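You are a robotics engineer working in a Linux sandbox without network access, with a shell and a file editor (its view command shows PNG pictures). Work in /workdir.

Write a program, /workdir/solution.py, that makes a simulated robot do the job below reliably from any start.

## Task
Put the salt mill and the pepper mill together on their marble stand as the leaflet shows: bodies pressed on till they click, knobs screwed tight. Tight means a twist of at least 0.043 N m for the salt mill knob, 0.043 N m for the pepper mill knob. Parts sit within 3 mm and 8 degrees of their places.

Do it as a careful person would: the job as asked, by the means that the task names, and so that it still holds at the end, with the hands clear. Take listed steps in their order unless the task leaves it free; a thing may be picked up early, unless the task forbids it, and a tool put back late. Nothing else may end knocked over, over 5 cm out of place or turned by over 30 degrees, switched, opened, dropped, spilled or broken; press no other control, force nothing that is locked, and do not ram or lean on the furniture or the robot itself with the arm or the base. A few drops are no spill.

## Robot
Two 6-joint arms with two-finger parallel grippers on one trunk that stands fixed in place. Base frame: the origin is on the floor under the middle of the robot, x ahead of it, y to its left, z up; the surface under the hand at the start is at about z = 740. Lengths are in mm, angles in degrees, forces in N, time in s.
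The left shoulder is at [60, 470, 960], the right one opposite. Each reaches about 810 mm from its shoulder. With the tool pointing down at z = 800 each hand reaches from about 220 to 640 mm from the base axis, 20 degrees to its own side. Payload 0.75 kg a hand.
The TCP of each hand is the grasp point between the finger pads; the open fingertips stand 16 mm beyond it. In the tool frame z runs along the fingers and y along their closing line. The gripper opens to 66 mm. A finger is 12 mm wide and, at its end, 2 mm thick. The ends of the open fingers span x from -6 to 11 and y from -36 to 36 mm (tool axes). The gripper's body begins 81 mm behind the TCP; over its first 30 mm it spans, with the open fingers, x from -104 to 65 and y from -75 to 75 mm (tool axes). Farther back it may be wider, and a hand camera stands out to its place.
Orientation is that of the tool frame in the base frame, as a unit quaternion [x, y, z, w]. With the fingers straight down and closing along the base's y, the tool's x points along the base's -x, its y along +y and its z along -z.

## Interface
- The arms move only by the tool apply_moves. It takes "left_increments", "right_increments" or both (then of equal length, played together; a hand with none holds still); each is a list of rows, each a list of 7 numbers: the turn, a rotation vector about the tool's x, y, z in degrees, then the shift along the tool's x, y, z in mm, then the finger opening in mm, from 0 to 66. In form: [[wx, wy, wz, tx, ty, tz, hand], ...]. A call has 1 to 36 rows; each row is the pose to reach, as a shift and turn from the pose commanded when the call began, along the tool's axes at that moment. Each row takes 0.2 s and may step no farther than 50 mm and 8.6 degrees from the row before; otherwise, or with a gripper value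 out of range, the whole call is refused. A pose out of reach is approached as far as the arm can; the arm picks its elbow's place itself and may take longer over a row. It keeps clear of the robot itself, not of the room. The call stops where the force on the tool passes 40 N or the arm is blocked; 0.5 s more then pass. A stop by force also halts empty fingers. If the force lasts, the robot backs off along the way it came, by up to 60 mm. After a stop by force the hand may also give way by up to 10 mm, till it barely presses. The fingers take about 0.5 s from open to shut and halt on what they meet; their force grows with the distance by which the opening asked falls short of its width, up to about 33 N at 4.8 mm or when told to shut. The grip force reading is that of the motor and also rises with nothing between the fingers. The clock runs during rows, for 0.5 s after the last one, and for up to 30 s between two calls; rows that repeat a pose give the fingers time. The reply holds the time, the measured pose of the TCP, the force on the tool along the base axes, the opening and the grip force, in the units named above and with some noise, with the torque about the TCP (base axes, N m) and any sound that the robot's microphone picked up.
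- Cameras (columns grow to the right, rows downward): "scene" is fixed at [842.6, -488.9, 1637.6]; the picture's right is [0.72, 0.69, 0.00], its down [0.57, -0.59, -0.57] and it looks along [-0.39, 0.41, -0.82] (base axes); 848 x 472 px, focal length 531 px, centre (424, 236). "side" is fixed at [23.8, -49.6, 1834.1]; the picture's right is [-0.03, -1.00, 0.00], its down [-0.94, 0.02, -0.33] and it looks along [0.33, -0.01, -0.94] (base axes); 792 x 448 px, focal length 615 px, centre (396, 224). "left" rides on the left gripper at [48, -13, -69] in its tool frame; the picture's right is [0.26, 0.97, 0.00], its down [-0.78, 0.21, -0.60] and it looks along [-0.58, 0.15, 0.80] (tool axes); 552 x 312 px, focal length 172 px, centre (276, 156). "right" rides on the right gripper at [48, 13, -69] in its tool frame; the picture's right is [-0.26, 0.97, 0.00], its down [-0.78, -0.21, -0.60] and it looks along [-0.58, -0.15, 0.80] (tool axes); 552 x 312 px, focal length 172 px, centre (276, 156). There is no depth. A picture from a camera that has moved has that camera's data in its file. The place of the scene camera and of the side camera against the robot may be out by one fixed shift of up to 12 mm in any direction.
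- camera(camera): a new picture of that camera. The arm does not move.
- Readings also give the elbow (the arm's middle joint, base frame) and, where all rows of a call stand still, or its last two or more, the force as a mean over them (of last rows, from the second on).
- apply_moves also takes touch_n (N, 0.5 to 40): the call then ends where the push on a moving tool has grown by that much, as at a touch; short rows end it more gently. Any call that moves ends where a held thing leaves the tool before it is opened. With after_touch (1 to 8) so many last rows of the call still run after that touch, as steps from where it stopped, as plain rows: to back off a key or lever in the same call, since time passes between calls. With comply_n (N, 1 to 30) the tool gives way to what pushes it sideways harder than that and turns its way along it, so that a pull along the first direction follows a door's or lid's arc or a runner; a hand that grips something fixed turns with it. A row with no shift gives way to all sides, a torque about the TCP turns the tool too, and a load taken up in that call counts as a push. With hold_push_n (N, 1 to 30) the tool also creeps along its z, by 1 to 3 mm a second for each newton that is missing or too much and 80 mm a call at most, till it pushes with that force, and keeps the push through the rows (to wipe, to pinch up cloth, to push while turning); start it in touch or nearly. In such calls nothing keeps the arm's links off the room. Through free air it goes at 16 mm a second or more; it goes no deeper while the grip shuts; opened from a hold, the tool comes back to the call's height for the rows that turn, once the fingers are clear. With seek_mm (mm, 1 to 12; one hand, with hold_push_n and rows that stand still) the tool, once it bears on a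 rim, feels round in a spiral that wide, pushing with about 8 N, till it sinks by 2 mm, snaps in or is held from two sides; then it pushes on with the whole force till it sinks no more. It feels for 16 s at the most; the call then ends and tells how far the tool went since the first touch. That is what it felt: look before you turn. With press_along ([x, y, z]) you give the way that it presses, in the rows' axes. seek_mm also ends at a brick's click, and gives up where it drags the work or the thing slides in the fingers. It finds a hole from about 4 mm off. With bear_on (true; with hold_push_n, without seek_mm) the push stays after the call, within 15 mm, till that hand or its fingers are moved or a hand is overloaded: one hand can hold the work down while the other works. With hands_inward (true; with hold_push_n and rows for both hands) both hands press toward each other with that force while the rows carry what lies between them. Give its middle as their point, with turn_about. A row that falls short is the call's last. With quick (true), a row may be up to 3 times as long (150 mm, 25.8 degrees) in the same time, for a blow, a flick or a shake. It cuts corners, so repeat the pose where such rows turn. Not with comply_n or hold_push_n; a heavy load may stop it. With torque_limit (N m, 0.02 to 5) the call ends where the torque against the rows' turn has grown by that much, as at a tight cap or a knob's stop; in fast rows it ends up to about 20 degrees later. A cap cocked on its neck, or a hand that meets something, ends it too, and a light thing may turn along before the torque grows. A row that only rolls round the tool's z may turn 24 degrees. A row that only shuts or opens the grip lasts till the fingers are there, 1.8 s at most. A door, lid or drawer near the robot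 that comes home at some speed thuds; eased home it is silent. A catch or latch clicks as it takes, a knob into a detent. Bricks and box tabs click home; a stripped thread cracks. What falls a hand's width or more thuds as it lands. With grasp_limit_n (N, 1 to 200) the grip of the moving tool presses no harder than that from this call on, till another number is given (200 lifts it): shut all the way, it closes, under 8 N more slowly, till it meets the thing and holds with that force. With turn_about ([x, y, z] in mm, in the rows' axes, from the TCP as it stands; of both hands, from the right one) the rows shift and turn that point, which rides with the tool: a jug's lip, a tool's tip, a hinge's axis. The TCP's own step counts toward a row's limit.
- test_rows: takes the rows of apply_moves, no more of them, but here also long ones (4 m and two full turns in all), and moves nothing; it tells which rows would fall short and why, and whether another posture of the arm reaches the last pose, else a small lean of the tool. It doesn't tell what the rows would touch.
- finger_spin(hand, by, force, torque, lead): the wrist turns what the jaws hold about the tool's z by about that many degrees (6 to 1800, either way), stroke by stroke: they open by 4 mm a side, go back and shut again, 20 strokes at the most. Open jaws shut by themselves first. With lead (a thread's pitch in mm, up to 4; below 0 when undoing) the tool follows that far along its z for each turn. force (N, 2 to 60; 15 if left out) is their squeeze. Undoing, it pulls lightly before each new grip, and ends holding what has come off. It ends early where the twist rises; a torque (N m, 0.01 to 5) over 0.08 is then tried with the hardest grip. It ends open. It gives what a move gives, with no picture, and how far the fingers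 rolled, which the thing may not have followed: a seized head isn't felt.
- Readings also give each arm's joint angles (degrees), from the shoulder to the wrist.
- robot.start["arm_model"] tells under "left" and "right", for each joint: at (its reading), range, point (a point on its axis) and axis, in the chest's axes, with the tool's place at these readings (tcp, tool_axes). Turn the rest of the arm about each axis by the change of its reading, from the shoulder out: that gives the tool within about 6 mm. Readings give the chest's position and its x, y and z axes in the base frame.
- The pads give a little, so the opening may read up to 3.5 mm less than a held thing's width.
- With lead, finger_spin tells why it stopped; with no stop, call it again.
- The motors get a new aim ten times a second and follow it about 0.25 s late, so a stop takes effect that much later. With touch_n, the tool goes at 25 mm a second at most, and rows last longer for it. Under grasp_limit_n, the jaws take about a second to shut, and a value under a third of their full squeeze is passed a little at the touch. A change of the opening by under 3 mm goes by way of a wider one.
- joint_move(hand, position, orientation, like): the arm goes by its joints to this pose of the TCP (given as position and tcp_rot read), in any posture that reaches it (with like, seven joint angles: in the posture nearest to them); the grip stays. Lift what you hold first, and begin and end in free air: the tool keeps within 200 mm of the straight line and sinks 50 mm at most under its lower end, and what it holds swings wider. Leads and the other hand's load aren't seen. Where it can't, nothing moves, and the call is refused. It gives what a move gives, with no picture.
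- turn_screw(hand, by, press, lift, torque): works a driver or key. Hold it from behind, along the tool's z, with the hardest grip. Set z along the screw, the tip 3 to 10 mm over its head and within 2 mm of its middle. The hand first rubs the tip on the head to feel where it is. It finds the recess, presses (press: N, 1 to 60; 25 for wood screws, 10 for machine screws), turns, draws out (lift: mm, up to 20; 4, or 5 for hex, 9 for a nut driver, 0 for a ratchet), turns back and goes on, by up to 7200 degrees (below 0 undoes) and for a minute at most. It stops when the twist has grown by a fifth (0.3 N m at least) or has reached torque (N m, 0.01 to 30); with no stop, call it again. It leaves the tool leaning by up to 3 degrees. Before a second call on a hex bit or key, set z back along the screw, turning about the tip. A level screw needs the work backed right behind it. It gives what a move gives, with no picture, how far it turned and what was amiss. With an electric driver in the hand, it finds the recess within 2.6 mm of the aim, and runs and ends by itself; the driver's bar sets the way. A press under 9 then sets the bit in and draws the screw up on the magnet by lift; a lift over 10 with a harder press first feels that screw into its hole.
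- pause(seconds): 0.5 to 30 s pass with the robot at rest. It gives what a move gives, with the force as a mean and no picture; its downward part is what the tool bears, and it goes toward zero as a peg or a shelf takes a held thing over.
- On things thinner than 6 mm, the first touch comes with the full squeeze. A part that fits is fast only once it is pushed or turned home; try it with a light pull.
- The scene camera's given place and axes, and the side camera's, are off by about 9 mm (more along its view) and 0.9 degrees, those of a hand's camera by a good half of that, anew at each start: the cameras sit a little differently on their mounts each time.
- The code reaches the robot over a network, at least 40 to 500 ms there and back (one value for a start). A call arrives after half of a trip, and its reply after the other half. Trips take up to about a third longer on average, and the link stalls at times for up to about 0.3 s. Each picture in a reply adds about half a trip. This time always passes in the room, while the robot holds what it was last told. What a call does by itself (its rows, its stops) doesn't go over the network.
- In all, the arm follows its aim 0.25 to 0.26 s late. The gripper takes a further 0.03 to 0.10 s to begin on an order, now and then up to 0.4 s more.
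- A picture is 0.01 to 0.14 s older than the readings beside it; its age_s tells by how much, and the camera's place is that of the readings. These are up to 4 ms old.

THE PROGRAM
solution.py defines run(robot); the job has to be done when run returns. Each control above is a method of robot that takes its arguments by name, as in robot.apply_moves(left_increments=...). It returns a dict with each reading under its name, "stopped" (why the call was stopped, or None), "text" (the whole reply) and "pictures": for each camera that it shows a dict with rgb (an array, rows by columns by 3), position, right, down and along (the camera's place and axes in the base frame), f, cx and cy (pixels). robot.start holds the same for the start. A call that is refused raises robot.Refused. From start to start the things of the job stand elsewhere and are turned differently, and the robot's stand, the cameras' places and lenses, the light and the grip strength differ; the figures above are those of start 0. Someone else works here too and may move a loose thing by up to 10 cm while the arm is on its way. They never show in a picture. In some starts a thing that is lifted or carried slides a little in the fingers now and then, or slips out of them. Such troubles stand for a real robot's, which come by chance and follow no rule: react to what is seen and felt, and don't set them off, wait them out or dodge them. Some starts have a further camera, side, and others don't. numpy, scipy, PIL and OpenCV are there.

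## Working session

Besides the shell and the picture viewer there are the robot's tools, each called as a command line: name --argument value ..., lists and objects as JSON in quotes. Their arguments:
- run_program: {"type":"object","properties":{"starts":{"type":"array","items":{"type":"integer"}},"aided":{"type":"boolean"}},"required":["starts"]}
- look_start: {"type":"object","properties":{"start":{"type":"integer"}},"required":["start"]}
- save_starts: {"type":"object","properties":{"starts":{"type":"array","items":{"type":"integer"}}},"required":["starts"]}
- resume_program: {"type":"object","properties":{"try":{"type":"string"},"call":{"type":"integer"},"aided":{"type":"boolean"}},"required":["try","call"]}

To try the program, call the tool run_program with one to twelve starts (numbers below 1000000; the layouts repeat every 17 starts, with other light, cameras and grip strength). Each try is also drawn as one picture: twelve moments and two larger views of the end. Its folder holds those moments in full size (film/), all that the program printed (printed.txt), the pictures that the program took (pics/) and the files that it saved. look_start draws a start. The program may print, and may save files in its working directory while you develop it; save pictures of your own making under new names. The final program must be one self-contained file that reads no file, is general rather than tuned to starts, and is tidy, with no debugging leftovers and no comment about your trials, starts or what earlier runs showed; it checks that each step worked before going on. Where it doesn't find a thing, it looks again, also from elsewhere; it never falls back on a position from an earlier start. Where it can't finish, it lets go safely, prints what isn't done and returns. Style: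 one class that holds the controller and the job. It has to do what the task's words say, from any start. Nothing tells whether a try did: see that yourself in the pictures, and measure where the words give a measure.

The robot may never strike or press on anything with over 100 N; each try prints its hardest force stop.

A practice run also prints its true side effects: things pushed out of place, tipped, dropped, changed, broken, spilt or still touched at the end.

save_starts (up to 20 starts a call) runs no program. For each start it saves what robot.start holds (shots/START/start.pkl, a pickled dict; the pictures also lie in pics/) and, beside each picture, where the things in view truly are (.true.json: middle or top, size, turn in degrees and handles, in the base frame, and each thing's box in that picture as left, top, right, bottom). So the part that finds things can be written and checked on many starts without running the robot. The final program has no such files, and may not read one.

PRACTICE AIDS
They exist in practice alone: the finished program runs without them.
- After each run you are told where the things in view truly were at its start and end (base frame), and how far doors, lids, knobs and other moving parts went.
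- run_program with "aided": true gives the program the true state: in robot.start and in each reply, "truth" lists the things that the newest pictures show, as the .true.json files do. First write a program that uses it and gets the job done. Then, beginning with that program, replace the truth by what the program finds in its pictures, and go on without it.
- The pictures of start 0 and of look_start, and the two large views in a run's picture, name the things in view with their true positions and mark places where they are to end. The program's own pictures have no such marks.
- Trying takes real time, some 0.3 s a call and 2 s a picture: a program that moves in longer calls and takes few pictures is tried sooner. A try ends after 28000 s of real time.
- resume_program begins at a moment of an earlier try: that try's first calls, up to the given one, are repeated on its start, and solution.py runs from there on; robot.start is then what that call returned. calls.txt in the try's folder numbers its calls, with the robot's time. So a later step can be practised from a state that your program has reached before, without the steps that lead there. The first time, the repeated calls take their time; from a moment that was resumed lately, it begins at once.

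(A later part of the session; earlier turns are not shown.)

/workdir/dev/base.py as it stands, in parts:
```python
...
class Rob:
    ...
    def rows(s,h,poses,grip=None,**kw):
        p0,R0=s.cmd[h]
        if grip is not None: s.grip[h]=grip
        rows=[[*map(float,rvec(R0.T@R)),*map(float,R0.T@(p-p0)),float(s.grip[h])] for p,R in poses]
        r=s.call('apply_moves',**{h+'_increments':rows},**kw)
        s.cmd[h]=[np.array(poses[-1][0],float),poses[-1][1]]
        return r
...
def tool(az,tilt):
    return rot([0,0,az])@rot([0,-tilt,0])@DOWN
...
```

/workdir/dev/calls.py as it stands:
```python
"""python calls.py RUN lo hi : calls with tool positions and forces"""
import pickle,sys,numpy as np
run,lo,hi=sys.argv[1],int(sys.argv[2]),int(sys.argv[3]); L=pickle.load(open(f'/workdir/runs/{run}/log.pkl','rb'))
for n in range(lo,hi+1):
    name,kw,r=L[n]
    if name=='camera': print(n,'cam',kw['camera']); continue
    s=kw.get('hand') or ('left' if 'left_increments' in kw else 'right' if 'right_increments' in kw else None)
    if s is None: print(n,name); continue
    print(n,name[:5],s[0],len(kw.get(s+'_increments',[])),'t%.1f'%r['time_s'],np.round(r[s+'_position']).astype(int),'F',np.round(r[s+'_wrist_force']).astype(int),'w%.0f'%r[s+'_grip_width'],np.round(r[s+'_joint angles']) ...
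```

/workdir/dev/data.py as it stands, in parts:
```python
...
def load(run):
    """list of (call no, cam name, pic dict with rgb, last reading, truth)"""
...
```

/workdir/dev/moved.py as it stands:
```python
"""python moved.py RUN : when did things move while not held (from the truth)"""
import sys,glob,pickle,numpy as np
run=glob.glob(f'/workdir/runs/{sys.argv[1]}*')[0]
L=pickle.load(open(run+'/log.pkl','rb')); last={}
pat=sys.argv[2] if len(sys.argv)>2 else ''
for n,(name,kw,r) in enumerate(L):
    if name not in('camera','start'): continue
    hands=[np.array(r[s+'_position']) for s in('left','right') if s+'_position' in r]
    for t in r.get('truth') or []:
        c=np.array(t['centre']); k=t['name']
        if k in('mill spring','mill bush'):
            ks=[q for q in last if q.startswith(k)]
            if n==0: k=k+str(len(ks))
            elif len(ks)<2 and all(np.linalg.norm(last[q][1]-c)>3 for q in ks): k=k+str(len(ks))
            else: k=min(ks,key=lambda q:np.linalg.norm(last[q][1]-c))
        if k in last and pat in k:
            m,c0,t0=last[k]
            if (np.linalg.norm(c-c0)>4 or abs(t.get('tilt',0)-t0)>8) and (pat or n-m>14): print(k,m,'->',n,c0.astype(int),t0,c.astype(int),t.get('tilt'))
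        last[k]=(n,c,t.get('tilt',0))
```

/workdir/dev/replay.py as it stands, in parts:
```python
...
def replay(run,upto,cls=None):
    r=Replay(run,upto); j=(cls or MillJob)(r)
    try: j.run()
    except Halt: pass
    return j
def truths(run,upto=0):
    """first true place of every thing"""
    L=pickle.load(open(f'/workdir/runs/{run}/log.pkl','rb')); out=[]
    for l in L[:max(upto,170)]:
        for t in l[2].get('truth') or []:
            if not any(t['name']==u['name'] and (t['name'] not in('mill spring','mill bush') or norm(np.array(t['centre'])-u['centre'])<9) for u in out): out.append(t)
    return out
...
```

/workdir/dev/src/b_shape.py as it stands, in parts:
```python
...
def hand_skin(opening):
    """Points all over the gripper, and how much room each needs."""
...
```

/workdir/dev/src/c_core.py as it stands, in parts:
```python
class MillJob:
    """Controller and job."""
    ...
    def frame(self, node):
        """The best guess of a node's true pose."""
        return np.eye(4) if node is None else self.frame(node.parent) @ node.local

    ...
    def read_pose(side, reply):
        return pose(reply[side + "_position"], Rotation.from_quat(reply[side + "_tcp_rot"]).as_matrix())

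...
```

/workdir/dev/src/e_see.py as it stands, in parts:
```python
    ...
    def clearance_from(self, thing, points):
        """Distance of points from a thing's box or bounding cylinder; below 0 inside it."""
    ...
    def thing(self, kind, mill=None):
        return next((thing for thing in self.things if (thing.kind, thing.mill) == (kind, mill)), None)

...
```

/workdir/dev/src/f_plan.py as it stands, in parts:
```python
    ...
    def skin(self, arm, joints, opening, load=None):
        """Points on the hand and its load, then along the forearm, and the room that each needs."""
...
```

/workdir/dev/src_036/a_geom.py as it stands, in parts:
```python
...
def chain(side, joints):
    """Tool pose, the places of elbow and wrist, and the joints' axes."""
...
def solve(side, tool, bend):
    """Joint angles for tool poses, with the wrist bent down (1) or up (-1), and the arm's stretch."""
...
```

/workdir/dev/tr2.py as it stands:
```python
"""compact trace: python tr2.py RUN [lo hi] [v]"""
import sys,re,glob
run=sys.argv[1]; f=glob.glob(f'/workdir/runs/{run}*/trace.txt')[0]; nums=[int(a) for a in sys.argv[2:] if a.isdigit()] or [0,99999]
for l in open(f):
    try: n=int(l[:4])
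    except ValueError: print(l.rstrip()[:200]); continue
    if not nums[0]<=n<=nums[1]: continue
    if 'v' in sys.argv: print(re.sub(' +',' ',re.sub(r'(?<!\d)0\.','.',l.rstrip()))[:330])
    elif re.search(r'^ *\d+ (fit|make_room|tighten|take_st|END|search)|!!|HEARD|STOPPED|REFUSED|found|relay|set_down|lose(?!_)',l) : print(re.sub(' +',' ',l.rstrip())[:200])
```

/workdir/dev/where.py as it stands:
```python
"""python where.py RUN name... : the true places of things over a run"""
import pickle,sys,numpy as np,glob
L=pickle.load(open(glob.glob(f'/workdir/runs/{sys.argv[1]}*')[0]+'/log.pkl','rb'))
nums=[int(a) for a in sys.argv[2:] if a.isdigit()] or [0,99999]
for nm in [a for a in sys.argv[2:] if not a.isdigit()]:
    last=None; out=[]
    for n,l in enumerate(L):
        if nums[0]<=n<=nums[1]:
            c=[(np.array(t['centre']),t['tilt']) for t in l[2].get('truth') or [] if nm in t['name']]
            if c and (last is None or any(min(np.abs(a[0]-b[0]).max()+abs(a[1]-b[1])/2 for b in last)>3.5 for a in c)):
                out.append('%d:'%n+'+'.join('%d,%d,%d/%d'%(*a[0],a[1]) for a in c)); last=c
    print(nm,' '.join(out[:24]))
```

```bash
cd /workdir/dev; for s in 2 4 10; do python tr2.py 037_start$s 0 9999 v | grep -A8 'close_looks .knob 75' | grep '=> .knob' | cut -c1-200; done; for s in 2 4 10 8; do python tr2.py 037_start$s 0 9999 v | grep -A7 'thread .knob' | grep '=>\|>1' | sed 's/[lr]:[A-Za-z]*[-.0-9]* //g' | cut -c1-200; done
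```

```text
1486 . l:Stop.40 l:Ptop.64 l:Psha.61 l:Sbod.38 l:Skno.26 => Sknob [329.9 -.3 916.2] l2 T[338 1 915]/0
1492 . r:Stop.16 r:Sbod.37 r:Skno.34 => Sknob [330. -.1 916.1] l2 T[338 1 915]/0
1895 . r:Ptop.51 r:Pbod.35 r:Skno.29 r:Stop.24 r:Sbod.09 r:stan.14 r:Pkno.36 => Pknob [ 333.2 -101.4 916.7] l0
1900 . l:Ptop.53 l:Pbod.46 l:stan.06 l:Pkno.40 => Pknob [ 333.2 -101.5 916.6] l0
1992 . r:Ptop.50 r:Pbod.25 r:Skno.29 r:Stop.25 r:Sbod.15 r:stan.27 r:Pkno.31 => Pknob [ 332.3 -102.1 916.6] l1
1997 . l:Ptop.57 l:Pbod.55 l:stan.03 l:Pkno.38 => Pknob [ 332.4 -102.1 916.4] l1
2085 . r:Ptop.53 r:Pbod.39 r:Skno.24 r:Stop.25 r:Sbod.17 r:stan.14 r:Pkno.32 => Pknob [ 332.6 -102.2 916.5] l1
2090 . l:Ptop.33 l:Pbod.51 l:Pkno.41 => Pknob [ 332.8 -102.3 916.4] l1
2178 . r:Ptop.54 r:Pbod.40 r:Skno.26 r:Stop.24 r:Sbod.15 r:stan.32 r:Pkno.34 => Pknob [ 332.8 -102.5 916.5] l2
2183 . l:Ptop.43 l:Pbod.53 l:Pkno.40 => Pknob [ 332.8 -102.5 916.3] l1
2268 . r:Ptop.56 r:Pbod.23 r:Skno.27 r:Stop.28 r:Sbod.09 r:stan.24 r:Pkno.31 => Pknob [ 332.3 -102.2 916.2] l1
2273 . l:Ptop.47 l:Pbod.50 l:stan.01 l:Pkno.37 => Pknob [ 332.4 -102.3 916.2] l1
2365 . r:Ptop.57 r:Pbod.45 r:Skno.26 r:Stop.28 r:Sbod.13 r:stan.20 r:Pkno.27 => Pknob [ 332.4 -102.6 916.3] l1
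2370 . l:Ptop.43 l:Pbod.53 l:stan.03 l:Pkno.31 => Pknob [ 332.4 -102.6 916.1] l1
1361 . l:Ptop.11 l:Stop.43 l:Psha.44 l:Sbod.27 l:Skno.24 => Sknob [517.3 99.2 914.4] l2 T[520 104 915]/0
1366 . r:Ptop.07 r:Stop.22 r:Skno.20 => Sknob [517.3 99.2 914.4] l2 T[520 104 915]/0
1786 . r:Ptop.54 r:Pbod.60 r:Skno.18 r:Stop.17 r:stan.21 r:Pkno.29 => Pknob [500.6 -.4 916.5] l4
1791 . l:Skno.43 l:Ptop.54 l:Stop.43 l:Pbod.35 l:Sbod.26 l:Pkno.36 => Pknob [499.7 -1.2 915.9] l4
1490 . l:Stop.39 l:Ptop.43 l:Psha.30 l:Sbod.58 l:Skno.39 => Sknob [491.6 13.5 914.1] l1 T[491 11 915]/0
1495 . r:Stop.36 r:Sbod.28 r:Skno.23 => Sknob [491.4 13.5 914.3] l1 T[491 11 915]/0
1821 . r:Skno.28 r:Stop.10 r:Ptop.33 r:Pbod.25 r:Pkno.27 => Pknob [474.5 -88.3 913.7] l1
1826 . l:Skno.24 l:Stop.17 l:Ptop.64 l:Pbod.29 l:stan.21 l:Pkno.33 => Pknob [474.3 -88.3 914.1] l1
1191 . >161.0:161.6(1.0,F5) RECAP.00
1192 . => [ .37 -.94] h161.5 l.9 T[336 3 930]/5 T[338 2 838]/0
1194 . >161.0:159.1(.8,F-2) RECAP.00
1195 . => [.01 .82] h160.3 l.6 T[336 4 929]/5 T[338 2 838]/0
1199 . >156.6:156.7(1.3,F-2) >152.8:154.4(.7,F4) >149.0:152.1(1.8,F5) RECAP.00
1522 . >161.0:162.1(.6,F2) RECAP.00
1523 . => [ .59 -.04] h161.9 l.4 T[ 340 -102 837]/0
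1526 . >157.6:157.7(.9,F4) >153.3:156.2(1.6,F7)
1527 . >149.0:155.9(4.7,F13) RECAP.00
 971 . >161.0:161.1(2.7,F5) RECAP.00
 972 . => [.77 2.52] h161.2 l.5 T[522 106 929]/1 T[522 104 837]/0
 975 . >161.0:158.9(2.8,F3) RECAP.00
 975 . => [.72 1.32] h158.8 l1.3 T[521 106 927]/1 T[522 104 837]/0
 978 . >161.0:159.1(1.4,F-2) RECAP.00
 978 . => [.1 1.4] h158.9 l.6 T[521 106 927]/1 T[522 104 837]/0
1399 . >161.0:161.3(1.2,F4) RECAP.00
1399 . => [ .26 -1.07] h160.9 l1.0 T[503 2 837]/0
1402 . >161.0:160.2(.9,F4) RECAP.00
1402 . => [-.4 .3] h160.3 l.8 T[503 2 837]/0
1407 . >156.5:155.3(.9,F3) >152.8:154.2(1.7,F6) >149.0:154.1(2.6,F8) RECAP.00
1407 . => [-.12 1.73] h154.2 l.5 T[504 3 838]/1
1122 . >161.0:161.4(.7,F3) RECAP.00
1123 . => [ .66 -.55] h162.1 l.8 T[490 11 931]/4 T[491 11 838]/0
1126 . >157.7:157.8(.6,F-2) >153.4:151.2(1.0,F-2) >149.0:151.0(.6,F6)
1131 . => [-.17 .12] h151.8 l2.7 T[491 11 920]/0 T[491 11 837]/0
1133 . => [-.14 .06] h151.9 l2.6 T[491 11 920]/0 T[491 11 837]/0
1528 . >161.0:163.1(.8,F4) RECAP.00
1529 . => [-1.04 .51] h163.2 l.4 T[474 -93 837]/0
1531 . >161.0:161.4(1.0,F4) RECAP.00
1532 . => [ 1.17 -1.2 ] h160.6 l.9 T[474 -93 837]/0
1535 . >161.0:161.2(.6,F-3) => [ .27 -.22] h161.4 l1.4 T[474 -93 837]/0
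1538 . >157.3:156.2(1.0,F-3) >153.1:154.7(.0,F1) >149.0:151.9(1.0,F7)
3072 . >161.0:160.8(1.6,F6) => [-1.12 -1.21] h160.7 l.3 T[511 155 838]/0
3075 . >161.0:160.0(1.5,F4) => [-1.4 -1.01] h160.0 l.2 T[511 155 838]/0
3078 . >161.0:159.5(1.6,F-2) => [-1.14 -.92] h159.6 l.2 T[511 155 838]/0
3081 . >161.0:159.9(1.3,F-1) => [-.36 -1.16] h159.9 l.2 T[511 155 838]/0
3086 . >156.3:156.3(.9,F4) >152.6:152.3(1.3,F5) >149.0:152.3(2.0,F8) => [ 1.21 -.79] h152.4 l1.0 T[510 156 838]/1
3091 . => [.26 1.6 ] h152.7 l2.1 T[510 157 837]/0
```

```bash
cd /workdir/dev; python - <<'E'
import pickle,numpy as np,glob
for f in sorted(glob.glob('/workdir/runs/*/log.pkl')):
    try: L=pickle.load(open(f,'rb'))
    except Exception: continue
    grips=0; ev=[]
    st={'left':None,'right':None}
    for n,(name,kw,r) in enumerate(L):
        if 'time_s' not in r: continue
        for s in st:
            w=r[s+'_grip_width']; rows=kw.get(s+'_increments')
            if rows and rows[-1][6]==0 and st[s] is None and w>3: st[s]=dict(n=n,t=r['time_s'],w=w,z=r[s+'_position'][2],last=(r['time_s'],r[s+'_position'][2]),lift=False)
            elif rows and rows[-1][6]>0: st[s]=None
            elif st[s] and not st[s].get('out'):
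                g=st[s]
                if r[s+'_position'][2]>g['z']+20 and not g['lift']: g['lift']=True; grips+=1
                if w<g['w']*0.6:
                    g['out']=1; ev.append('n%d w%.0f %s dt %.1f..%.1f dz %.0f..%.0f lift#%d'%(n,g['w'],name[:5],g['last'][0]-g['t'],r['time_s']-g['t'],g['last'][1]-g['z'],r[s+'_position'][2]-g['z'],grips))
                g['last']=(r['time_s'],r[s+'_position'][2])
    if grips: print(f[14:-8],'lifts',grips,ev)
E
grep -a -l slipped ../runs/03[67]*/trace.txt
```

```text
009_start0 lifts 1 []
011_start0 lifts 2 []
012_start0 lifts 2 []
014_start0 lifts 2 []
015_start0 lifts 1 []
017_start0 lifts 2 []
018_start0 lifts 1 []
019_start0 lifts 1 []
021_start0 lifts 1 []
030_start0 lifts 4 []
034_start0 lifts 7 []
035_start0 lifts 16 []
035_start1 lifts 15 []
036_start10 lifts 10 []
036_start13 lifts 17 ['n671 w50 apply dt 1.2..4.1 dz -0..59 lift#10']
036_start2 lifts 12 []
036_start8 lifts 17 ['n692 w50 joint dt 3.7..4.8 dz 57..59 lift#10']
037_start10 lifts 17 ['n1014 w50 apply dt 1.1..3.4 dz 0..58 lift#14']
037_start11 lifts 16 []
037_start12 lifts 9 []
037_start2 lifts 19 []
037_start4 lifts 16 []
037_start8 lifts 15 ['n265 w53 joint dt 2.9..5.7 dz 58..286 lift#1', 'n1939 w16 apply dt 1.0..3.2 dz 0..57 lift#11']
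../runs/036_start13/trace.txt
../runs/036_start8/trace.txt
../runs/037_start10/trace.txt
../runs/037_start8/trace.txt
```

```bash
cd /workdir/dev; for s in 1 14 9 3 5; do echo == $s; python tr2.py 037_start$s | cut -c1-230 | grep -v ' lose \|REFUSED' | head -24; done
```

```text
== 1
 4 take_stock [t6 r6 c1]
 94 found Ssha0.20 Psha0.33 Pfoo0.31 Sfoo0.18 Ptop0.52 Stop0.08 Pbus0.23 Sbus0.20 Pbod0.51 Sbod0.19 Pkno0.21 Skno0.12 Srin0.33 Prin0.25/39 Sspr0.15 Pspr0.11 missing []
 161 STOPPED stopped (right hand): the force on the tool passed its limit at 40 N (the readings are from after the stop); the commanded pose is now the measured one
 161 !! stopped (right hand): the force on the tool passed its limit at 40 N (the readings are from after the stop); the commanded pose is now the measured one
 162 STOPPED stopped (right hand): the force on the tool passed its limit at 40 N (the readings are from after the stop); the commanded pose is now the measured one
 165 take_stock [t247 r387 c38]
 255 make_room knob pepper [t369 r475 c46]
 255 relay Pknob [t369 r475 c46]
 268 set_down left
 281 !! the top is not where it was
 283 make_room knob pepper [t415 r521 c49]
 326 found Ptop0.26 missing []
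 336 found Ptop0.28 missing []
 336 relay Pknob [t510 r702 c53]
== 14
 4 take_stock [t6 r6 c1]
 94 found Ssha0.20 Psha0.33 Pfoo0.31 Sfoo0.18 Ptop0.52 Stop0.08 Pbus0.23 Sbus0.20 Pbod0.51 Sbod0.19 Pkno0.21 Skno0.12 Srin0.33 Prin0.25/39 Sspr0.15 Pspr0.11 missing []
 161 STOPPED stopped (right hand): the force on the tool passed its limit at 40 N (the readings are from after the stop); the commanded pose is now the measured one
 161 !! stopped (right hand): the force on the tool passed its limit at 40 N (the readings are from after the stop); the commanded pose is now the measured one
 162 STOPPED stopped (right hand): the force on the tool passed its limit at 40 N (the readings are from after the stop); the commanded pose is now the measured one
 165 take_stock [t247 r387 c38]
 255 make_room knob pepper [t369 r475 c46]
 255 relay Pknob [t369 r475 c46]
 268 set_down left
 281 !! the top is not where it was
 283 make_room knob pepper [t415 r521 c49]
 326 found Ptop0.26 missing []
 336 found Ptop0.28 missing []
 336 relay Pknob [t510 r702 c53]
== 9
 4 take_stock [t6 r444 c1]
 94 found Ssha0.35 Psha0.29 Pfoo0.38 Sfoo0.28/18 Ptop0.49 Stop0.37 Sbus0.29 Pbus0.21 Pbod0.48 Sbod0.39 Pkno0.30 Skno0.13 Prin0.40 Srin0.34/29 Sspr0.30 Pspr0.26 missing []
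== 3
 4 take_stock [t6 r4 c0]
 94 found Ssha0.22 Psha0.32 Pfoo0.41 Sfoo0.33 Ptop0.55 Stop0.09/6 Sbus0.28 Pbus0.29 Pbod0.49/90 Sbod0.13/90 Pkno0.29 Skno0.21 Srin0.31 Prin0.40 Sspr0.15 Pspr0.05 missing []
 199 found Sfoo0.36 Stop0.09 Pbus0.31 Sbus0.34 Pbod0.33/90 Sbod0.20/91 Pkno0.32 Skno0.28 Srin0.41 Sspr0.30 Pspr0.23 missing []
 207 found Stop0.15 Pbus0.40 Pbod0.34/90 Sbod0.23/91 Pkno0.36 Skno0.28 Sspr0.30 Pspr0.20 missing []
 207 fit foot salt [t332 r443 c123]
 250 fit foot pepper [t410 r507 c126]
 299 fit shaft salt [t464 r574 c133]
 352 fit shaft pepper [t524 r642 c139]
 405 fit ring salt [t581 r708 c146]
 462 fit ring pepper [t644 r770 c149]
== 5
 4 take_stock [t7 r126 c1]
 94 found Psha0.32 Ssha0.20 Sfoo0.41 Pfoo0.35 Stop0.28 Ptop0.54 Pbus0.29 Sbus0.30 Pbod0.52 Sbod0.41 Pkno0.35 Skno0.25 Srin0.45 Prin0.43 Pspr0.21 Sspr0.09 missing []
 149 found Stop0.29 Sbus0.37 Pbus0.30 Skno0.22 Pspr0.19 Sspr0.17 missing []
 149 fit foot salt [t282 r409 c58]
 197 fit foot pepper [t373 r498 c64]
 246 fit shaft salt [t438 r571 c69]
 315 fit shaft pepper [t525 r670 c78]
```

```bash
cd /workdir/dev; sed -i "s#glob.glob(f'/workdir/runs/{run}\*/trace.txt')\[0\]#f'/workdir/runs/{run}/trace.txt'#" tr2.py; sed -i "s#glob.glob(f'/workdir/runs/{sys.argv\[1\]}\*')\[0\]#f'/workdir/runs/{sys.argv[1]}'#" where.py moved.py; python tr2.py 037_start1 v | grep -v 'lose\|close_looks\|fell_into\|identify\|search\|view$\|VIEW$' | sed -n '2,200p' | awk '$1>=160' | cut -c1-230 | head -60; python tr2.py 037_start14 255 336 v | cut -c1-200 | head -20
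```

```text
 161 . r:Pbod.07 r:Psha.42 r:Pkno.24 => Pknob [ 600.7 -411.9 749.7] l0
 166 . l:Srin.58 l:Sspr.47 l:Skno.42 => Sknob [517.8 429.5 749.6] l0 T[520 431 750]/0
 170 . l:Srin.52 l:Skno.36 => Sknob [517.8 429.4 749.6] l0 T[520 431 750]/0
 175 . r:Ptop.32 r:Psha.35 r:Pfoo.28 r:stan.26 r:Pspr.20 => Pspring [ 475.8 -249.6 762.9] l0 T[ 478 -252 763]/0
 179 . r:Pfoo.45 r:Psha.32 r:Ptop.29 r:Prin.18 r:Pbod.15 r:Pspr.21 => Pspring [ 475.8 -249.6 762.9] l0 T[ 478 -252 763]/0
 182 found Sfoo.31 Stop.18/12 Pbus.32 Sbus.27 Sbod.42 Pkno.40 Skno.18 Pspr.14 missing []
 185 . l:stan.41 l:Pfoo.56 l:Sbus.15 => Sbush [526. 14.7 765.6] l0
 192 . r:stan.45 r:Pfoo.24 r:Sbod.36 r:Sbus.06 => Sbush [526. 14.8 765.6] l0
 195 found Sfoo.32 Stop.21/14 Pbus.33 Sbus.28 Skno.19 Pspr.15 missing []
 195 make_room bush salt [t294 r382 c96]
 195 relay Sbush [t294 r382 c96]
 195 . plan r t-35 o52 c1.3
 195 . plan r t25 o52 c.3
 195 pick Sbush
 199 . r:Sbus.14
 199 !! the bush is not where it was
 201 make_room bush salt [t333 r419 c101]
 244 found Sbus.22 missing []
 248 . l:Sbod.13 l:stan.45 l:Ssha.54 l:Sbus.34 => Sbush [450.2 104.7 748. ] l0
 253 . l:Sbod.49 l:stan.39 => Sbush [450.3 104.6 748. ] l0
 255 found Sbus.25 missing []
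 255 relay Sbush [t411 r492 c106]
 255 . plan r t40 o52 c7.2
 255 . plan r t25 o52 c.3
 255 pick Sbush
 268 . r:Sbus.22 r:Stop.33 r:Sbod.17 r:Sbus.11 r:Sbus.16
 268 !! the bush is not between the fingers
 273 make_room bush salt [t437 r518 c109]
 316 found Sbus.09 missing []
 319 . l:Sbod.50 l:Ssha.22 l:stan.39 l:Sbus.07 => Sbush [449.5 109.5 748. ] l0
 324 . r:stan.24 r:Sbod.20 r:Sbus.22 => Sbush [449.5 109.5 748. ] l0
 326 found Sbus.09 missing []
 329 . l:stan.43 l:Pfoo.55 l:Sbus.18 => Sbush [523.4 5.1 765.4] l0
 335 . r:stan.42 r:Pfoo.16 r:Sbod.34 r:Sbus.10 => Sbush [523.4 5.1 765.4] l0
 338 found Sbus.11 missing []
 338 relay Sbush [t546 r649 c117]
 338 . plan l t30 o52 c1.5
 338 . plan l t35 o52 c1.0
 338 pick Sbush
 349 . l:Sbus.26 l:Sbus.15 l:Sbus.18
 349 !! the bush is not between the fingers
 354 fit foot salt [t571 r673 c120]
 397 found Sbus.11 missing []
 400 . l:Sbod.60 l:Ssha.21 l:stan.38 l:Sbus.17 => Sbush [449.2 108.9 748. ] l0
 405 . r:stan.26 r:Sbod.29 r:Sbus.12 => Sbush [449.2 108.9 748. ] l0
 407 found Sbus.10/27 missing []
 411 . l:stan.38 l:Pfoo.36 l:Sbus.14 => Sbush [562.7 36.3 753.1] l27
 418 . r:stan.46 r:Sbod.31 r:Sbus.12 => Sbush [562.7 36.2 753.1] l27
 421 found Sbus.07 missing []
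 421 . plan r t15 o66 c.6
 421 pick Sfoot [t665 r758 c128]
 433 . r:Sfoo.44 r:Sbod.54 r:Sfoo.33 r:Sfoo.34 w52.9
 436 . r:Sfoo.28
 436 insert right Sfoot [t684 r771 c129]
 255 identify [t369 r469 c40]
 255 make_room knob pepper [t369 r475 c46]
 255 relay Pknob [t369 r475 c46]
 255 . plan l t-25 o32 c3.1
 255 . plan l t-25 o32 c.8
 255 pick Pknob
 265 . l:Pkno.47 l:Srin.57 l:Prin.17 l:Pkno.54 l:Pkno.58 w16.1
 268 . l:Pkno.72
 268 set_down left
 268 REFUSED joint_move it found no way there; nothing moved
 268 REFUSED joint_move it found no way there; nothing moved
 270 REFUSED joint_move it found no way there; nothing moved
 281 . l:Pkno.44 l:Pkno.58 l:Ptop.06
 281 lose Ptop
 281 !! the top is not where it was
 283 make_room knob pepper [t415 r521 c49]
 283 search [t415 r635 c49]
 326 identify
 326 found Ptop.26 missing []
 326 close_looks Ptop 40
```

```bash
cd /workdir/dev; export OMP_NUM_THREADS=1 OPENBLAS_NUM_THREADS=1; python tr2.py 037_start1 0 160 v | grep -v 'lose\|close_looks\|view$\|VIEW$' | cut -c1-220; python - <<'E'
from replay import *
for t in truths('035_start1'): print(t['name'],t['centre'],t['tilt'],end='; ')
E
ls ../runs/037_start1/pics | head -8; python tr2.py 035_start1 0 200 | cut -c1-250
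```

```text
 4 take_stock [t6 r6 c1]
 94 identify [t90 r98 c3]
 94 found Ssha.27 Psha.35 Pfoo.41 Sfoo.28 Ptop.54 Stop.09/17 Sbus.28 Pbus.10/37 Pbod.45 Sbod.23 Pkno.26 Skno.22 Srin.42 Prin.38 Sspr.34 Pspr.18 missing []
 98 . l:stan.41 l:Pfoo.43 l:Sfoo.47 => Sfoot [320.3 14.4 749.4] l0 T[322 15 749]/0
 105 . r:stan.32 r:Pfoo.38 r:Sfoo.33 => Sfoot [320.3 14.6 749.5] l0 T[322 15 749]/0
 112 . l:stan.51 l:Ssha.61 l:Stop.41 => Stop [459.4 114.2 762.1] l18 T[462 115 763]/16
 119 . r:stan.40 r:Sspr.55 r:Stop.10 => Stop [459.4 114.2 762.2] l18 T[462 115 763]/16
 125 . r:stan.43 r:Prin.28 r:Sbus.30 => Sbush [307.5 -85.9 747.8] l0 T[309 -86 748]/0
 131 . l:stan.43 l:Pfoo.55 l:Prin.50 l:Sbus.40 => Sbush [307.5 -85.9 747.8] l0 T[309 -86 748]/0
 137 . r:Pbod.52 r:Ptop.16 r:Psha.38 r:Pbus.27 => Pbush [ 513.5 -407.5 753.3] l36 T[ 516 -409 754]/37
 142 . r:Pbod.37 r:Pbus.33 => Pbush [ 513.5 -407.5 753.3] l36 T[ 516 -409 754]/37
 148 . l:stan.45 l:Sbod.33 => Sbody [363.8 145.7 802. ] l0 T[366 147 802]/0
 153 . r:stan.42 r:Ssha.32 r:Sbod.35 => Sbody [363.9 145.8 802. ] l0 T[366 147 802]/0
 158 . r:Pkno.22 => Pknob [ 600.7 -412. 749.5] l0
marble mill stand [494.0, -21.0, 751.0] 0; salt mill foot [322.0, 15.0, 749.0] 0; salt mill shaft [536.0, 273.0, 831.0] 0; salt burr ring [466.0, 438.0, 749.0] 0; mill spring [603.0, 246.0, 751.0] 0; mill bush [309.0, -86.0, 748.0] 0; salt mill top [462.0, 115.0, 763.0] 16; pepper mill foot [423.0, -167.0, 761.0] 0; pepper mill shaft [536.0, -263.0, 831.0] 0; pepper burr ring [308.0, -221.0, 749.0] 0; mill spring [478.0, -252.0, 763.0] 0; mill bush [516.0, -409.0, 754.0] 37; pepper mill top [463.0, -307.0, 769.0] 0; salt mill body [366.0, 147.0, 802.0] 0; salt mill knob [520.0, 431.0, 750.0] 0; pepper mill body [444.0, -451.0, 790.0] 0; 000_left.json
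000_left.png
000_right.json
000_right.png
000_scene.json
000_scene.png
000_side.json
000_side.png
 4 take_stock [t6 r2 c0]
 94 found Psha0.37/4 Ssha0.25 Pfoo0.41 Sfoo0.30 Ptop0.52 Stop0.08/18 Sbus0.30 Pbus0.11/36 Pbod0.43 Sbod0.26 Pkno0.27 Skno0.19 Srin0.42 Prin0.39 Sspr0.37 Pspr0.21 missing []
 170 lose Sshaft
 170 lose Sfoot
 170 lose Stop
 170 lose Sbush
 170 lose Pbush
 170 lose Sbody
 170 lose Pknob
 170 lose Sknob
 170 lose Pspring
 170 found Ssha0.37 Sfoo0.27 Stop0.17 Sbus0.26 Pbus0.17/36 Sbod0.29 Pkno0.39 Skno0.14 Pspr0.05 missing []
 170 make_room top salt [t218 r170 c65]
 170 relay Stop 74 [t218 r170 c65]
 170 !! there is no way to bring the top to its place
 170 make_room top salt [t218 r170 c65]
 170 relay Stop 74 [t218 r170 c65]
 170 !! there is no way to bring the top to its place
 170 make_room top salt [t218 r171 c65]
 170 relay Stop 74 [t218 r171 c65]
 170 !! there is no way to bring the top to its place
 170 fit foot salt [t218 r171 c65]
```

```bash
cd /workdir/dev; python calls.py 037_start4 1500 1522 | cut -c1-75; python calls.py 037_start10 1300 1320 | cut -c1-75; python - <<'E'
import pickle,numpy as np
for run in ['037_start2','037_start4','037_start10','037_start8','037_start11','036_start13','036_start8','035_start0','035_start1']:
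    L=pickle.load(open(f'/workdir/runs/{run}/log.pkl','rb'))
    for n,(name,kw,r) in enumerate(L):
        if r.get('heard')=='snap':
            s='left' if 'left_increments' in kw else 'right'
            prev=[(round(q[s+'_position'][2],1),round(q[s+'_wrist_force'][2])) for _,k,q in L[n-8:n+1] if s+'_increments' in k]
            print(run,n,prev[-5:])
E
```

```text
1500 apply l 1 t2501.5 [509  15 935] F [-6  4  1] w28 [ 35  48   0  49  38 
1501 apply l 17 t2505.9 [503  14 918] F [-11  17  -2] w28 [ 54  48   0  47 
1502 cam left
1503 cam right
1504 apply l 1 t2508.6 [504  14 918] F [-6  6  2] w28 [ 54  48   0  47 -28 
1505 apply l 1 t2509.8 [504  13 918] F [-2  1  3] w28 [ 54  48   0  47 -28 
1506 apply l 1 t2510.9 [504  14 917] F [-2  2  2] w28 [ 54  48   0  47 -28 
1507 apply l 1 t2512.8 [504  14 918] F [-1  2  3] w16 [ 54  48   0  47 -28 
1508 apply l 16 t2516.9 [509  11 935] F [-16  10  -1] w16 [ 36  48   0  48 
1509 apply l 1 t2518.3 [510  12 934] F [-18  13  -2] w28 [ 36  49   0  47  
1510 apply l 17 t2522.7 [504  14 917] F [-13  15  -1] w28 [ 53  48   0  48 
1511 cam left
1512 cam right
1513 apply l 1 t2525.5 [504  15 917] F [-13  18  -1] w28 [ 54  48   0  47 -
1514 apply l 1 t2526.7 [504  15 917] F [-12  19  -2] w28 [ 54  49   0  47 -
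1515 apply l 1 t2527.9 [504  14 918] F [-11  14  -2] w28 [ 54  49   0  46 -
1516 apply l 1 t2529.0 [503  15 918] F [-10  14   0] w28 [ 54  49   0  46 -
1517 apply l 1 t2530.6 [503  14 918] F [ 2 -5  2] w16 [ 54  49   0  46 -28 
1518 apply l 17 t2535.0 [509  12 935] F [-16   9   0] w16 [ 36  48   0  48 
1519 apply l 1 t2536.5 [509  13 933] F [-18  11   0] w28 [ 36  48   0  48  
1520 apply l 17 t2540.9 [504  13 916] F [-12  16   0] w28 [ 54  49   0  47 
1521 cam left
1522 cam right
1300 apply r 1 t1677.3 [492  -2 922] F [ -9 -17  -1] w28 [ 58  48   0  52 -
1301 apply r 18 t1681.6 [494   0 930] F [-14 -10   0] w28 [ 37  45   0  57 
1302 cam left
1303 cam right
1304 apply r 1 t1684.4 [494   1 932] F [0 1 1] w16 [ 36  45   0  57  46  57
1305 apply r 17 t1688.6 [492  -1 925] F [ -8 -14   0] w16 [ 58  47   0  53 
1306 apply r 1 t1689.7 [491  -2 922] F [-10 -17   0] w28 [ 58  47   0  53 -
1307 apply r 17 t1693.9 [494  -1 930] F [-13 -10   1] w28 [ 36  45   0  58 
1308 cam left
1309 cam right
1310 apply r 1 t1696.3 [493   0 931] F [-9 -7  2] w28 [ 36  45   0  57  46 
1311 apply r 1 t1697.2 [493   2 931] F [0 2 3] w28 [ 36  45   0  57  46  57
1312 apply r 1 t1698.2 [493   1 930] F [4 2 4] w28 [ 36  45   0  58  46  57
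1313 apply r 1 t1699.2 [493   0 929] F [-9 -7  1] w28 [ 36  45   0  58  46 
1314 apply r 1 t1700.9 [494   0 930] F [-7 -5  2] w16 [ 36  45   0  57  46 
1315 apply r 18 t1705.3 [490  -1 923] F [ -9 -14   0] w16 [ 58  47   0  53 
1316 apply r 1 t1706.4 [490  -2 922] F [-10 -17   1] w28 [ 58  48   0  52 -
1317 apply r 18 t1710.8 [493   0 929] F [-14 -10   0] w28 [ 36  44   0  58 
1318 cam left
1319 cam right
1320 apply r 1 t1712.9 [493   0 930] F [-13  -8   0] w28 [ 36  45   0  58  
037_start2 834 [(880.3, -7), (876.5, 3), (871.0, 2), (870.2, 6), (869.5, 6)]
037_start2 929 [(872.2, 7), (872.3, 5), (867.9, 4), (864.2, 5), (863.2, 9)]
037_start2 1572 [(927.6, 5), (924.8, 4), (924.2, 1), (932.5, 0), (923.4, -1)]
037_start4 633 [(876.1, 3), (873.6, 4), (869.5, 3), (866.8, 3), (865.9, 5)]
037_start4 708 [(870.2, 0), (869.0, 3), (865.9, 5), (865.7, 7), (864.8, 8)]
037_start4 1726 [(916.3, 1), (916.9, -1), (917.9, 1), (934.9, 4), (933.1, 4)]
037_start10 710 [(876.7, -5), (876.1, -7), (870.5, 2), (866.4, 3), (865.7, 6)]
037_start10 784 [(876.0, 2), (871.4, 2), (869.4, 2), (867.0, 6), (866.6, 8)]
037_start8 1798 [(872.4, -5), (870.7, -4), (864.9, 0), (864.0, 4), (864.0, 6)]
037_start11 840 [(873.3, -4), (872.2, -5), (871.3, -3), (863.3, 5), (862.1, 6)]
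036_start13 643 [(882.0, -3), (883.0, -2), (870.9, 1), (870.0, 3), (869.4, 7)]
036_start13 760 [(872.6, 2), (868.3, 4), (865.1, 5), (864.8, 6), (864.2, 8)]
036_start8 666 [(874.3, 3), (870.3, 0), (866.1, 4), (865.7, 5), (865.2, 6)]
036_start8 798 [(873.7, 2), (870.5, 4), (868.8, 4), (868.6, 5), (867.5, 7)]
035_start0 633 [(875.9, -7), (873.9, -6), (867.5, -7), (865.9, -8), (864.9, 5)]
035_start0 714 [(877.9, 2), (875.8, 3), (873.9, 2), (872.9, 4), (872.1, 6)]
035_start1 905 [(864.3, 2), (860.2, 4), (856.2, 4), (855.7, 7), (854.9, 9)]
035_start1 1012 [(876.6, 4), (871.2, 4), (871.3, 4), (870.7, 5), (870.2, 6)]
```

```bash
cd /workdir/dev; for r in 036_start10 036_start13 036_start2 036_start8 037_start4 037_start10 037_start2 037_start11; do python tr2.py $r 0 1000 v | grep -B2 'not where it was' | grep -v 'lose\|^--' | cut -c1-150 | sed "s/^/$r /" | head -12; done;  python tr2.py 037_start4 287 385 v | grep 'found\|=> Psh' | cut -c1-200; python tr2.py 037_start10 590 722 v | sed 's/[lr]:[A-Za-z]*[-.0-9]* //g' | cut -c1-200 | sed -n '12,60p'
```

```text
036_start2  664 . r:Pspr.18
036_start2  664 !! the spring is not where it was
037_start4  291 . r:Psha.13
037_start4  291 !! the shaft is not where it was
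037_start11  191 . r:Pfoo.58 r:Psha.64 r:Prin.02
037_start11  191 !! the ring is not where it was
037_start11  548 . r:Pspr.17
037_start11  548 !! the spring is not where it was
037_start11  596 . r:Pspr.19
037_start11  596 !! the spring is not where it was
037_start11  644 . r:Pspr.17
037_start11  644 !! the spring is not where it was
037_start11  947 . r:Pbod.08 r:Pbod.06
037_start11  947 !! the body is not where it was
 327 found Psha.19/95 missing []
 330 . r:Pkno.54 r:Ptop.50 r:Pbod.73 r:Psha.60 => Pshaft [ 496.4 -320.1 758.6] l95 T[ 505 -318 758]/95
 333 . r:Pkno.55 r:Ptop.85 r:Psha.51 => Pshaft [ 496.5 -319.8 758.3] l95 T[ 505 -318 758]/95
 335 found Psha.21/95 missing []
 604 . => [ 1.25 -1.12] h166.1 l.2 T[492 8 976]/1 T[490 10 837]/0
 606 . >161.0:157.2(.8,F4) RECAP.00
 607 . RECAP.00
 607 . => [-.49 .36] h157.5 l.4 T[491 9 967]/1 T[490 10 837]/0
 609 . >161.0:163.2(1.8,F-6) RECAP.00
 610 . RECAP.00
 610 . => [ .39 -1.65] h163.2 l.1 T[492 7 974]/1 T[490 10 837]/0
 614 . >159.6:160.4(.8,F4) >156.1:156.5(.2,F4) >152.5:151.6(1.1,F4) >149.0:147.3(1.3,F4)
 614 lower Sbody shaft 36
 624 . >136.1:137.4(1.3,F4) >124.8:123.9(1.2,F3) >113.6:114.4(.7,F5) >102.4:101.1(.3,F3) >91.2:90.6(1.0,F4) >79.9:80.1(.2,F4) >68.7:67.7(.7,F4) >57.5:56.8(.6,F4) >46.2:47.4(.5,F4) >35.0:35.3(.4,F5)
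 624 thread Sbody 28 foot 1.80
 626 . >32.0:31.8(1.9,F2) RECAP.00
 627 . RECAP.00
 627 . => [1.59 1.07] h31.8 l.4 T[491 10 841]/1 T[491 10 767]/0
 629 . >32.0:31.7(.8,F2) RECAP.00
 630 . RECAP.00
 630 . => [ .53 -.95] h31.8 l.2 T[490 9 841]/1 T[491 10 767]/0
 633 . >27.9:27.7(.6,F4) >23.9:24.0(1.2,F4) >20.0:21.4(.2,F4)
 633 lower Sbody foot 26
 634 . >25.0:20.1(3.2,F-0)
 634 thread Sbody 18 foot 1.10
 636 . >22.0:20.3(2.3,F1) RECAP.00
 637 . RECAP.00
 637 . => [-1.71 .74] h21.8 l1.0 T[489 11 830]/1 T[491 10 767]/0
 640 . >22.0:20.6(.6,F-1) => [-1.73 .99] h20.1 l.8 T[490 10 829]/0 T[491 10 767]/0
 643 . >22.0:20.9(.4,F-0) RECAP.00
 643 . => [-.11 -.17] h20.7 l.8 T[492 9 830]/0 T[491 10 767]/0
 647 . >17.1:20.6(3.1,F5) >13.6:20.2(7.3,F6) => [ 1.08 -1.01] h20.3 l2.8 T[494 7 829]/2 T[491 10 767]/0
 651 . >23.0:21.2(.5,F-4) >22.0:21.3(1.1,F-3) RECAP.00
 651 . => [ .58 -.44] h20.9 l.1 T[492 9 830]/1 T[491 10 767]/0
 654 . >17.3:20.6(2.6,F-2) >13.6:20.4(3.1,F8) RECAP.00
 655 . RECAP.00
 655 . => [-1.13 .96] h20.0 l2.0 T[492 9 830]/0 T[491 10 767]/0
 658 . >23.0:20.4(1.1,F-5) >22.0:20.3(.6,F-5) RECAP.00
 659 . RECAP.00
 659 . => [-1.96 .95] h20.4 l1.4 T[491 10 830]/1 T[491 10 767]/0
 661 . >22.0:20.7(.9,F-6) RECAP.00
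 662 . RECAP.00
 662 . => [.39 1.06] h20.7 l.4 T[492 10 830]/2 T[491 10 767]/0
 664 . >22.0:21.2(.7,F-6) RECAP.00
 665 . RECAP.00
 665 . => [-.62 -.08] h21.0 l.5 T[491 9 831]/2 T[491 10 767]/0
 668 . >17.3:20.7(1.1,F-5) >13.7:19.8(3.8,F6) RECAP.00
 669 . RECAP.00
 669 . => [ 2.04 -2.51] h21.6 l1.0 T[493 9 830]/1 T[491 10 767]/0
 673 . >23.0:21.6(1.7,F3) >22.0:21.6(1.2,F4) RECAP.00
 673 . => [ 1.46 -.75] h20.6 l.3 T[493 9 830]/1 T[491 10 767]/0
 677 . >17.0:20.5(3.8,F5) >13.5:20.2(5.0,F8) RECAP.00
 677 . => [ 1.3 -.33] h19.2 l1.8 T[493 9 829]/0 T[491 10 767]/0
```

```bash
cd /workdir/dev; python where.py 037_start4 'pepper mill shaft' 0 350; python tr2.py 037_start10 678 722 v | sed 's/[lr]:[A-Za-z]*[-.0-9]* //g; s/RECAP.00//g' | grep '>' | cut -c1-200; python where.py 037_start10 'salt burr' 'salt mill shaft' 'salt mill foot' 400 722; for r in 037_start2 037_start4 037_start10 037_start8 037_start11 036_start13 036_start8 036_start2 036_start10 035_start0 035_start1; do echo -n "$r: "; grep -a -E '^ *[0-9]+ fit ' ../runs/$r/trace.txt | awk 'NR>1{printf "%s%s:%d ", substr(m,1,1), substr(k,1,4), $1-n} {n=$1; k=$3; m=$4} END{print ""}' | cut -c1-260; done
```

```text
pepper mill shaft 0:536,-213,831/0 195:509,-317,758/95 204:505,-318,758/95 350:505,-318,814/95
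 680 . >23.0:22.1(2.7,F-7) >22.0:20.6(3.3,F-6) 
 681 . => [-.98 3.13] h20.3 l.2 T[491 12 831]/2 T[491 10 767]/0
 683 . >22.0:22.2(2.4,F-5) 
 684 . => [2.19 .4 ] h21.0 l1.2 T[493 11 833]/3 T[491 10 767]/0
 686 . >22.0:19.4(3.4,F-8) RECAP.40
 687 . => [-.33 2.05] h22.8 l1.3 T[490 13 831]/2 T[491 10 767]/0
 690 . >22.0:21.6(2.2,F2) 
 690 . => [.98 .97] h21.5 l1.2 T[491 12 830]/1 T[491 10 767]/0
 694 . >17.7:21.5(.9,F3) >13.8:21.3(2.2,F7) 
 694 . => [.99 .14] h21.7 l.2 T[492 10 830]/1 T[491 10 767]/0
 697 . >23.0:21.8(.9,F4) >22.0:22.6(1.9,F-5) 
 698 . => [-1.97 .08] h22.3 l.4 T[490 11 831]/0 T[491 10 767]/0
 700 . >22.0:23.3(1.4,F-6) 
 701 . => [.76 1.02] h23.0 l.6 T[492 11 831]/1 T[491 10 767]/0
 704 . >22.0:23.0(1.2,F-5) 
 704 . => [-.42 -1.35] h23.2 l1.1 T[490 10 832]/0 T[491 10 767]/0
 707 . >22.0:22.6(1.3,F-7) 
 707 . => [-1.28 .46] h22.6 l.6 T[490 11 831]/0 T[491 10 767]/0
 710 . >18.4:17.0(1.4,F2) >14.2:12.9(2.5,F3)
 710 . >10.0:12.2(.6,F6)
 715 . => [-.67 -.35] h11.7 l.3 T[491 10 820]/0 T[491 10 767]/0
 717 . => [-.57 -.2 ] h11.7 l.3 T[491 10 820]/0 T[491 10 767]/0
salt burr 400:491,8,943/0 401:491,8,933/1 403:491,8,929/1 405:491,9,923/1 406:491,9,918/0 407:491,8,909/0 408:491,8,896/0 409:491,9,886/0 410:490,8,875/0 411:491,8,863/0 412:491,10,852/0 413:490,10,839/1 414:490,9,828/1 415:491,8,817/1 416:491,8,806/1 417:489,10,792/1 419:491,9,777/0
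salt mill shaft 400:492,9,837/0 516:488,13,838/3 517:490,10,838/0
salt mill foot 400:491,9,767/0
037_start2: sfoot:44 pfoot:50 sshaf:46 pshaf:58 sring:86 pring:47 sspri:58 pspri:113 sbody:176 pbody:96 sbush:58 pbush:62 stop:48 ptop:53 sknob:332 
037_start4: sfoot:54 pfoot:47 sshaf:44 pshaf:6 pshaf:92 sring:45 pring:47 sspri:45 pspri:55 sbody:68 pbody:75 sbush:55 pbush:65 stop:50 ptop:50 sknob:428 
037_start10: sfoot:53 pfoot:47 sshaf:51 pshaf:49 sring:44 pring:47 sspri:55 pspri:46 sbody:150 pbody:75 sbush:91 pbush:57 stop:55 ptop:16 ptop:79 sknob:402 
037_start8: sfoot:5 sfoot:46 sfoot:92 pfoot:43 sshaf:6 sshaf:92 pshaf:5 pshaf:219 pshaf:277 pshaf:206 pshaf:201 pshaf:205 sring:49 sspri:44 sbody:103 sbush:56 stop:60 sknob:17 sknob:291 sknob:272 sknob:272 
037_start11: sfoot:51 pfoot:7 pfoot:91 sshaf:53 pshaf:48 sring:59 pring:55 sspri:44 pspri:6 pspri:48 pspri:48 pspri:97 sbody:108 pbody:98 pbody:239 pbody:233 pbody:239 pbody:163 sbush:222 sbush:85 sbush:76 sbush:79 sbush:76 
036_start13: sfoot:45 pfoot:52 sshaf:49 pshaf:54 sring:57 pring:46 sspri:59 pspri:46 sbody:82 pbody:17 pbody:100 sbush:66 pbush:62 stop:50 ptop:57 sknob:52 
036_start8: sfoot:45 pfoot:45 sshaf:48 pshaf:45 sring:50 pring:47 sspri:54 pspri:56 sbody:73 pbody:16 pbody:116 sbush:54 pbush:63 stop:56 ptop:60 sknob:224 
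036_start2: sfoot:57 pfoot:50 sshaf:47 pshaf:59 sring:82 pring:47 sspri:58 pspri:0 pspri:33 pspri:39 pspri:5 pspri:5 pspri:34 sbody:97 sbush:55 stop:59 sknob:258 sknob:6 sknob:78 sknob:125 sknob:135 
036_start10: sfoot:54 pfoot:45 sshaf:51 pshaf:17 pshaf:131 pshaf:126 pshaf:50 pshaf:133 pshaf:105 sring:56 sspri:54 sbody:72 sbush:99 stop:57 
035_start0: sfoot:45 pfoot:54 sshaf:47 pshaf:52 sring:57 pring:54 sspri:57 pspri:53 sbody:88 pbody:81 sbush:62 pbush:65 stop:59 ptop:61 sknob:283 
035_start1: sfoot:52 pfoot:46 sshaf:46 sshaf:43 pshaf:6 pshaf:113 sring:54 pring:8 pring:6 pring:5 pring:5 pring:6 pring:56 sspri:56 pspri:63 sbody:6 sbody:38 sbody:138 pbody:5 pbody:101 sbush:55 pbush:120 stop:0 stop:0 stop:0 stop:0 stop:0 stop:0 ptop:63 pknob:6 
```

```bash
cd /workdir/dev; python - <<'E'
import pickle,numpy as np
L=pickle.load(open(f'/workdir/runs/037_start4/log.pkl','rb'))
print([(n,t['centre'][:2],t['tilt']) for n,l in enumerate(L[:200]) for t in l[2].get('truth') or [] if t['name']=='pepper mill shaft'][-12:])
E
python calls.py 037_start4 128 200 | grep ' r \|cam r' | cut -c1-110
```

```text
[(188, [536.0, -213.0], 0), (189, [536.0, -213.0], 0), (190, [536.0, -213.0], 0), (191, [536.0, -213.0], 0), (192, [536.0, -213.0], 0), (193, [536.0, -213.0], 0), (194, [536.0, -213.0], 0), (195, [509.0, -317.0], 95), (196, [509.0, -317.0], 95), (197, [509.0, -317.0], 95), (198, [509.0, -317.0], 95), (199, [509.0, -317.0], 95)]
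135 joint r 0 t213.7 [ 322 -120  821] F [-6 -8  3] w66 [  50   35    0   87    6   70 -151] [ 325 -115  826]  
137 cam right
138 joint r 0 t220.8 [ 288 -103  822] F [ 5 12 -4] w66 [ 66  29   0  98 -19  58 117] [288 -98 835]  
140 cam right
141 joint r 0 t225.6 [ 278 -473 1042] F [7 1 2] w66 [  2 -28   0 120  -3  86  -1] [ 276 -474 1045]  
161 joint r 0 t272.8 [ 195 -465 1093] F [2 2 4] w66 [  4 -56   0 126  -1  90  -9] [ 194 -464 1094]  
162 joint r 0 t275.8 [347  51 857] F [-4 -7  5] w66 [  68   35    0   97 -103   21  126] [348  57 866]  
163 joint r 0 t277.1 [426  66 822] F [-4 -9  5] w66 [  63   48    0   82 -103   27  119] [428  71 834]  
166 cam right
169 cam right
173 cam right
176 cam right
179 cam right
183 cam right
188 cam right
190 cam right
195 joint r 0 t311.9 [ 279 -472 1042] F [6 1 1] w66 [  2 -28   0 120  -2  86  -2] [ 278 -472 1045]  
197 joint r 0 t317.4 [ 464 -331  841] F [-9 -5  2] w66 [ 30  31   0  93 -25  69 -53] [ 469 -329  846]  
199 cam right
200 apply r 7 t321.6 [ 467 -356  790] F [2 2 5] w66 [ 27  35   0  97 -28  60 -51] []  
```

```bash
cd /workdir/dev; export OMP_NUM_THREADS=1 OPENBLAS_NUM_THREADS=1; grep -a -n 'REFUSED' ../runs/037_start4/trace.txt | head -3; python calls.py 037_start4 192 196 | cut -c1-120; python - <<'E'
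from replay import *
j=replay('037_start4',194)
arm=j.arms[1]; L=j.robot.L
a=arm.joints.copy(); r=L[195][2]
b=solve('right',MillJob.read_pose('right',r),1)[0]
print(a.round(),b.round(), 'width',arm.width)
sh=j.thing('shaft','pepper'); print(j.frame(sh)[:3,3])
path=np.linspace(a,b,21)
pts,room=j.skin(arm,path,66)
c=j.clearance_from(sh,pts.reshape(-1,3)).reshape(len(path),-1)
for q,p,cc in zip(path,pts,c):
    i=(cc-room).argmin(); print(chain('right',q).tool[:3,3].round(), 'gap %.0f'%(cc-room).min(), 'pt',i,len(cc),p[i].round(), hand_skin(66)[0][i].round() if i<len(room)-11 else 'fore')
E
```

```text
68: 212   REFUSED joint_move it found no way there; nothing moved
158: 445   REFUSED joint_move it found no way there; nothing moved
393: 957   REFUSED joint_move it found no way there; nothing moved
192 joint l 0 t306.2 [209 489 998] F [6 0 2] w66 [-11 -38   0 135   3  86  10] [207 490 999]  
193 joint l 0 t307.5 [ 266  463 1039] F [-5  0 -5] w66 [ -3 -29   0 121   5  88  -5] [ 270  462 1044]  
194 pause
195 joint r 0 t311.9 [ 279 -472 1042] F [6 1 1] w66 [  2 -28   0 120  -2  86  -2] [ 278 -472 1045]  
196 pause
[  64.   60.   70. -103.   27.  118.] [  2. -16. 109.  -2.  86.  -2.] width 66.0
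[ 528.93 -215.83  754.17]
[426.  68. 822.] gap 191 pt 755 1143 [411. -50. 886.] [-20. -76. -97.]
[459.  35. 850.] gap 155 pt 694 1143 [441. -76. 883.] [  4. -76. -72.]
[488.  -3. 875.] gap 119 pt 683 1143 [ 462. -108.  921.] [ -8. -76. -72.]
[510. -44. 899.] gap 87 pt 705 1143 [ 464. -148.  927.] [ 15. -76. -72.]
[528. -86. 920.] gap 57 pt 371 1143 [ 502. -163.  924.] [ 20. -55. -32.]
[ 540. -130.  939.] gap 32 pt 299 1143 [ 529. -194.  936.] [ 15. -45.  -8.]
[ 546. -174.  956.] gap 40 pt 242 1143 [ 546. -227.  945.] [ 11. -34.  10.]
[ 546. -217.  970.] gap 39 pt 42 1143 [ 547. -204.  943.] [11. 34. 10.]
[ 542. -258.  983.] gap 49 pt 81 1143 [ 533. -234.  957.] [14. 43. -2.]
[ 532. -297.  993.] gap 76 pt 135 1143 [ 509. -259.  973.] [ 17.  50. -20.]
[ 519. -333. 1002.] gap 107 pt 171 1143 [ 488. -283.  988.] [ 20.  55. -32.]
[ 501. -366. 1009.] gap 137 pt 715 1143 [ 459. -277. 1021.] [ 15.  76. -72.]
[ 481. -394. 1015.] gap 164 pt 704 1143 [ 453. -302. 1037.] [  4.  76. -72.]
[ 458. -418. 1020.] gap 189 pt 682 1143 [ 456. -326. 1056.] [-20.  76. -72.]
[ 433. -438. 1024.] gap 213 pt 682 1143 [ 435. -346. 1063.] [-20.  76. -72.]
[ 408. -454. 1027.] gap 238 pt 682 1143 [ 413. -361. 1070.] [-20.  76. -72.]
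[ 381. -465. 1030.] gap 261 pt 682 1143 [ 390. -374. 1078.] [-20.  76. -72.]
[ 355. -472. 1033.] gap 284 pt 682 1143 [ 365. -382. 1086.] [-20.  76. -72.]
[ 329. -475. 1036.] gap 307 pt 682 1143 [ 340. -388. 1094.] [-20.  76. -72.]
[ 303. -475. 1039.] gap 327 pt 175 1143 [ 315. -413. 1072.] [-20.  57. -38.]
[ 279. -472. 1042.] gap 342 pt 943 1143 [ 376. -443. 1130.] [-106.   24.  -88.]
```

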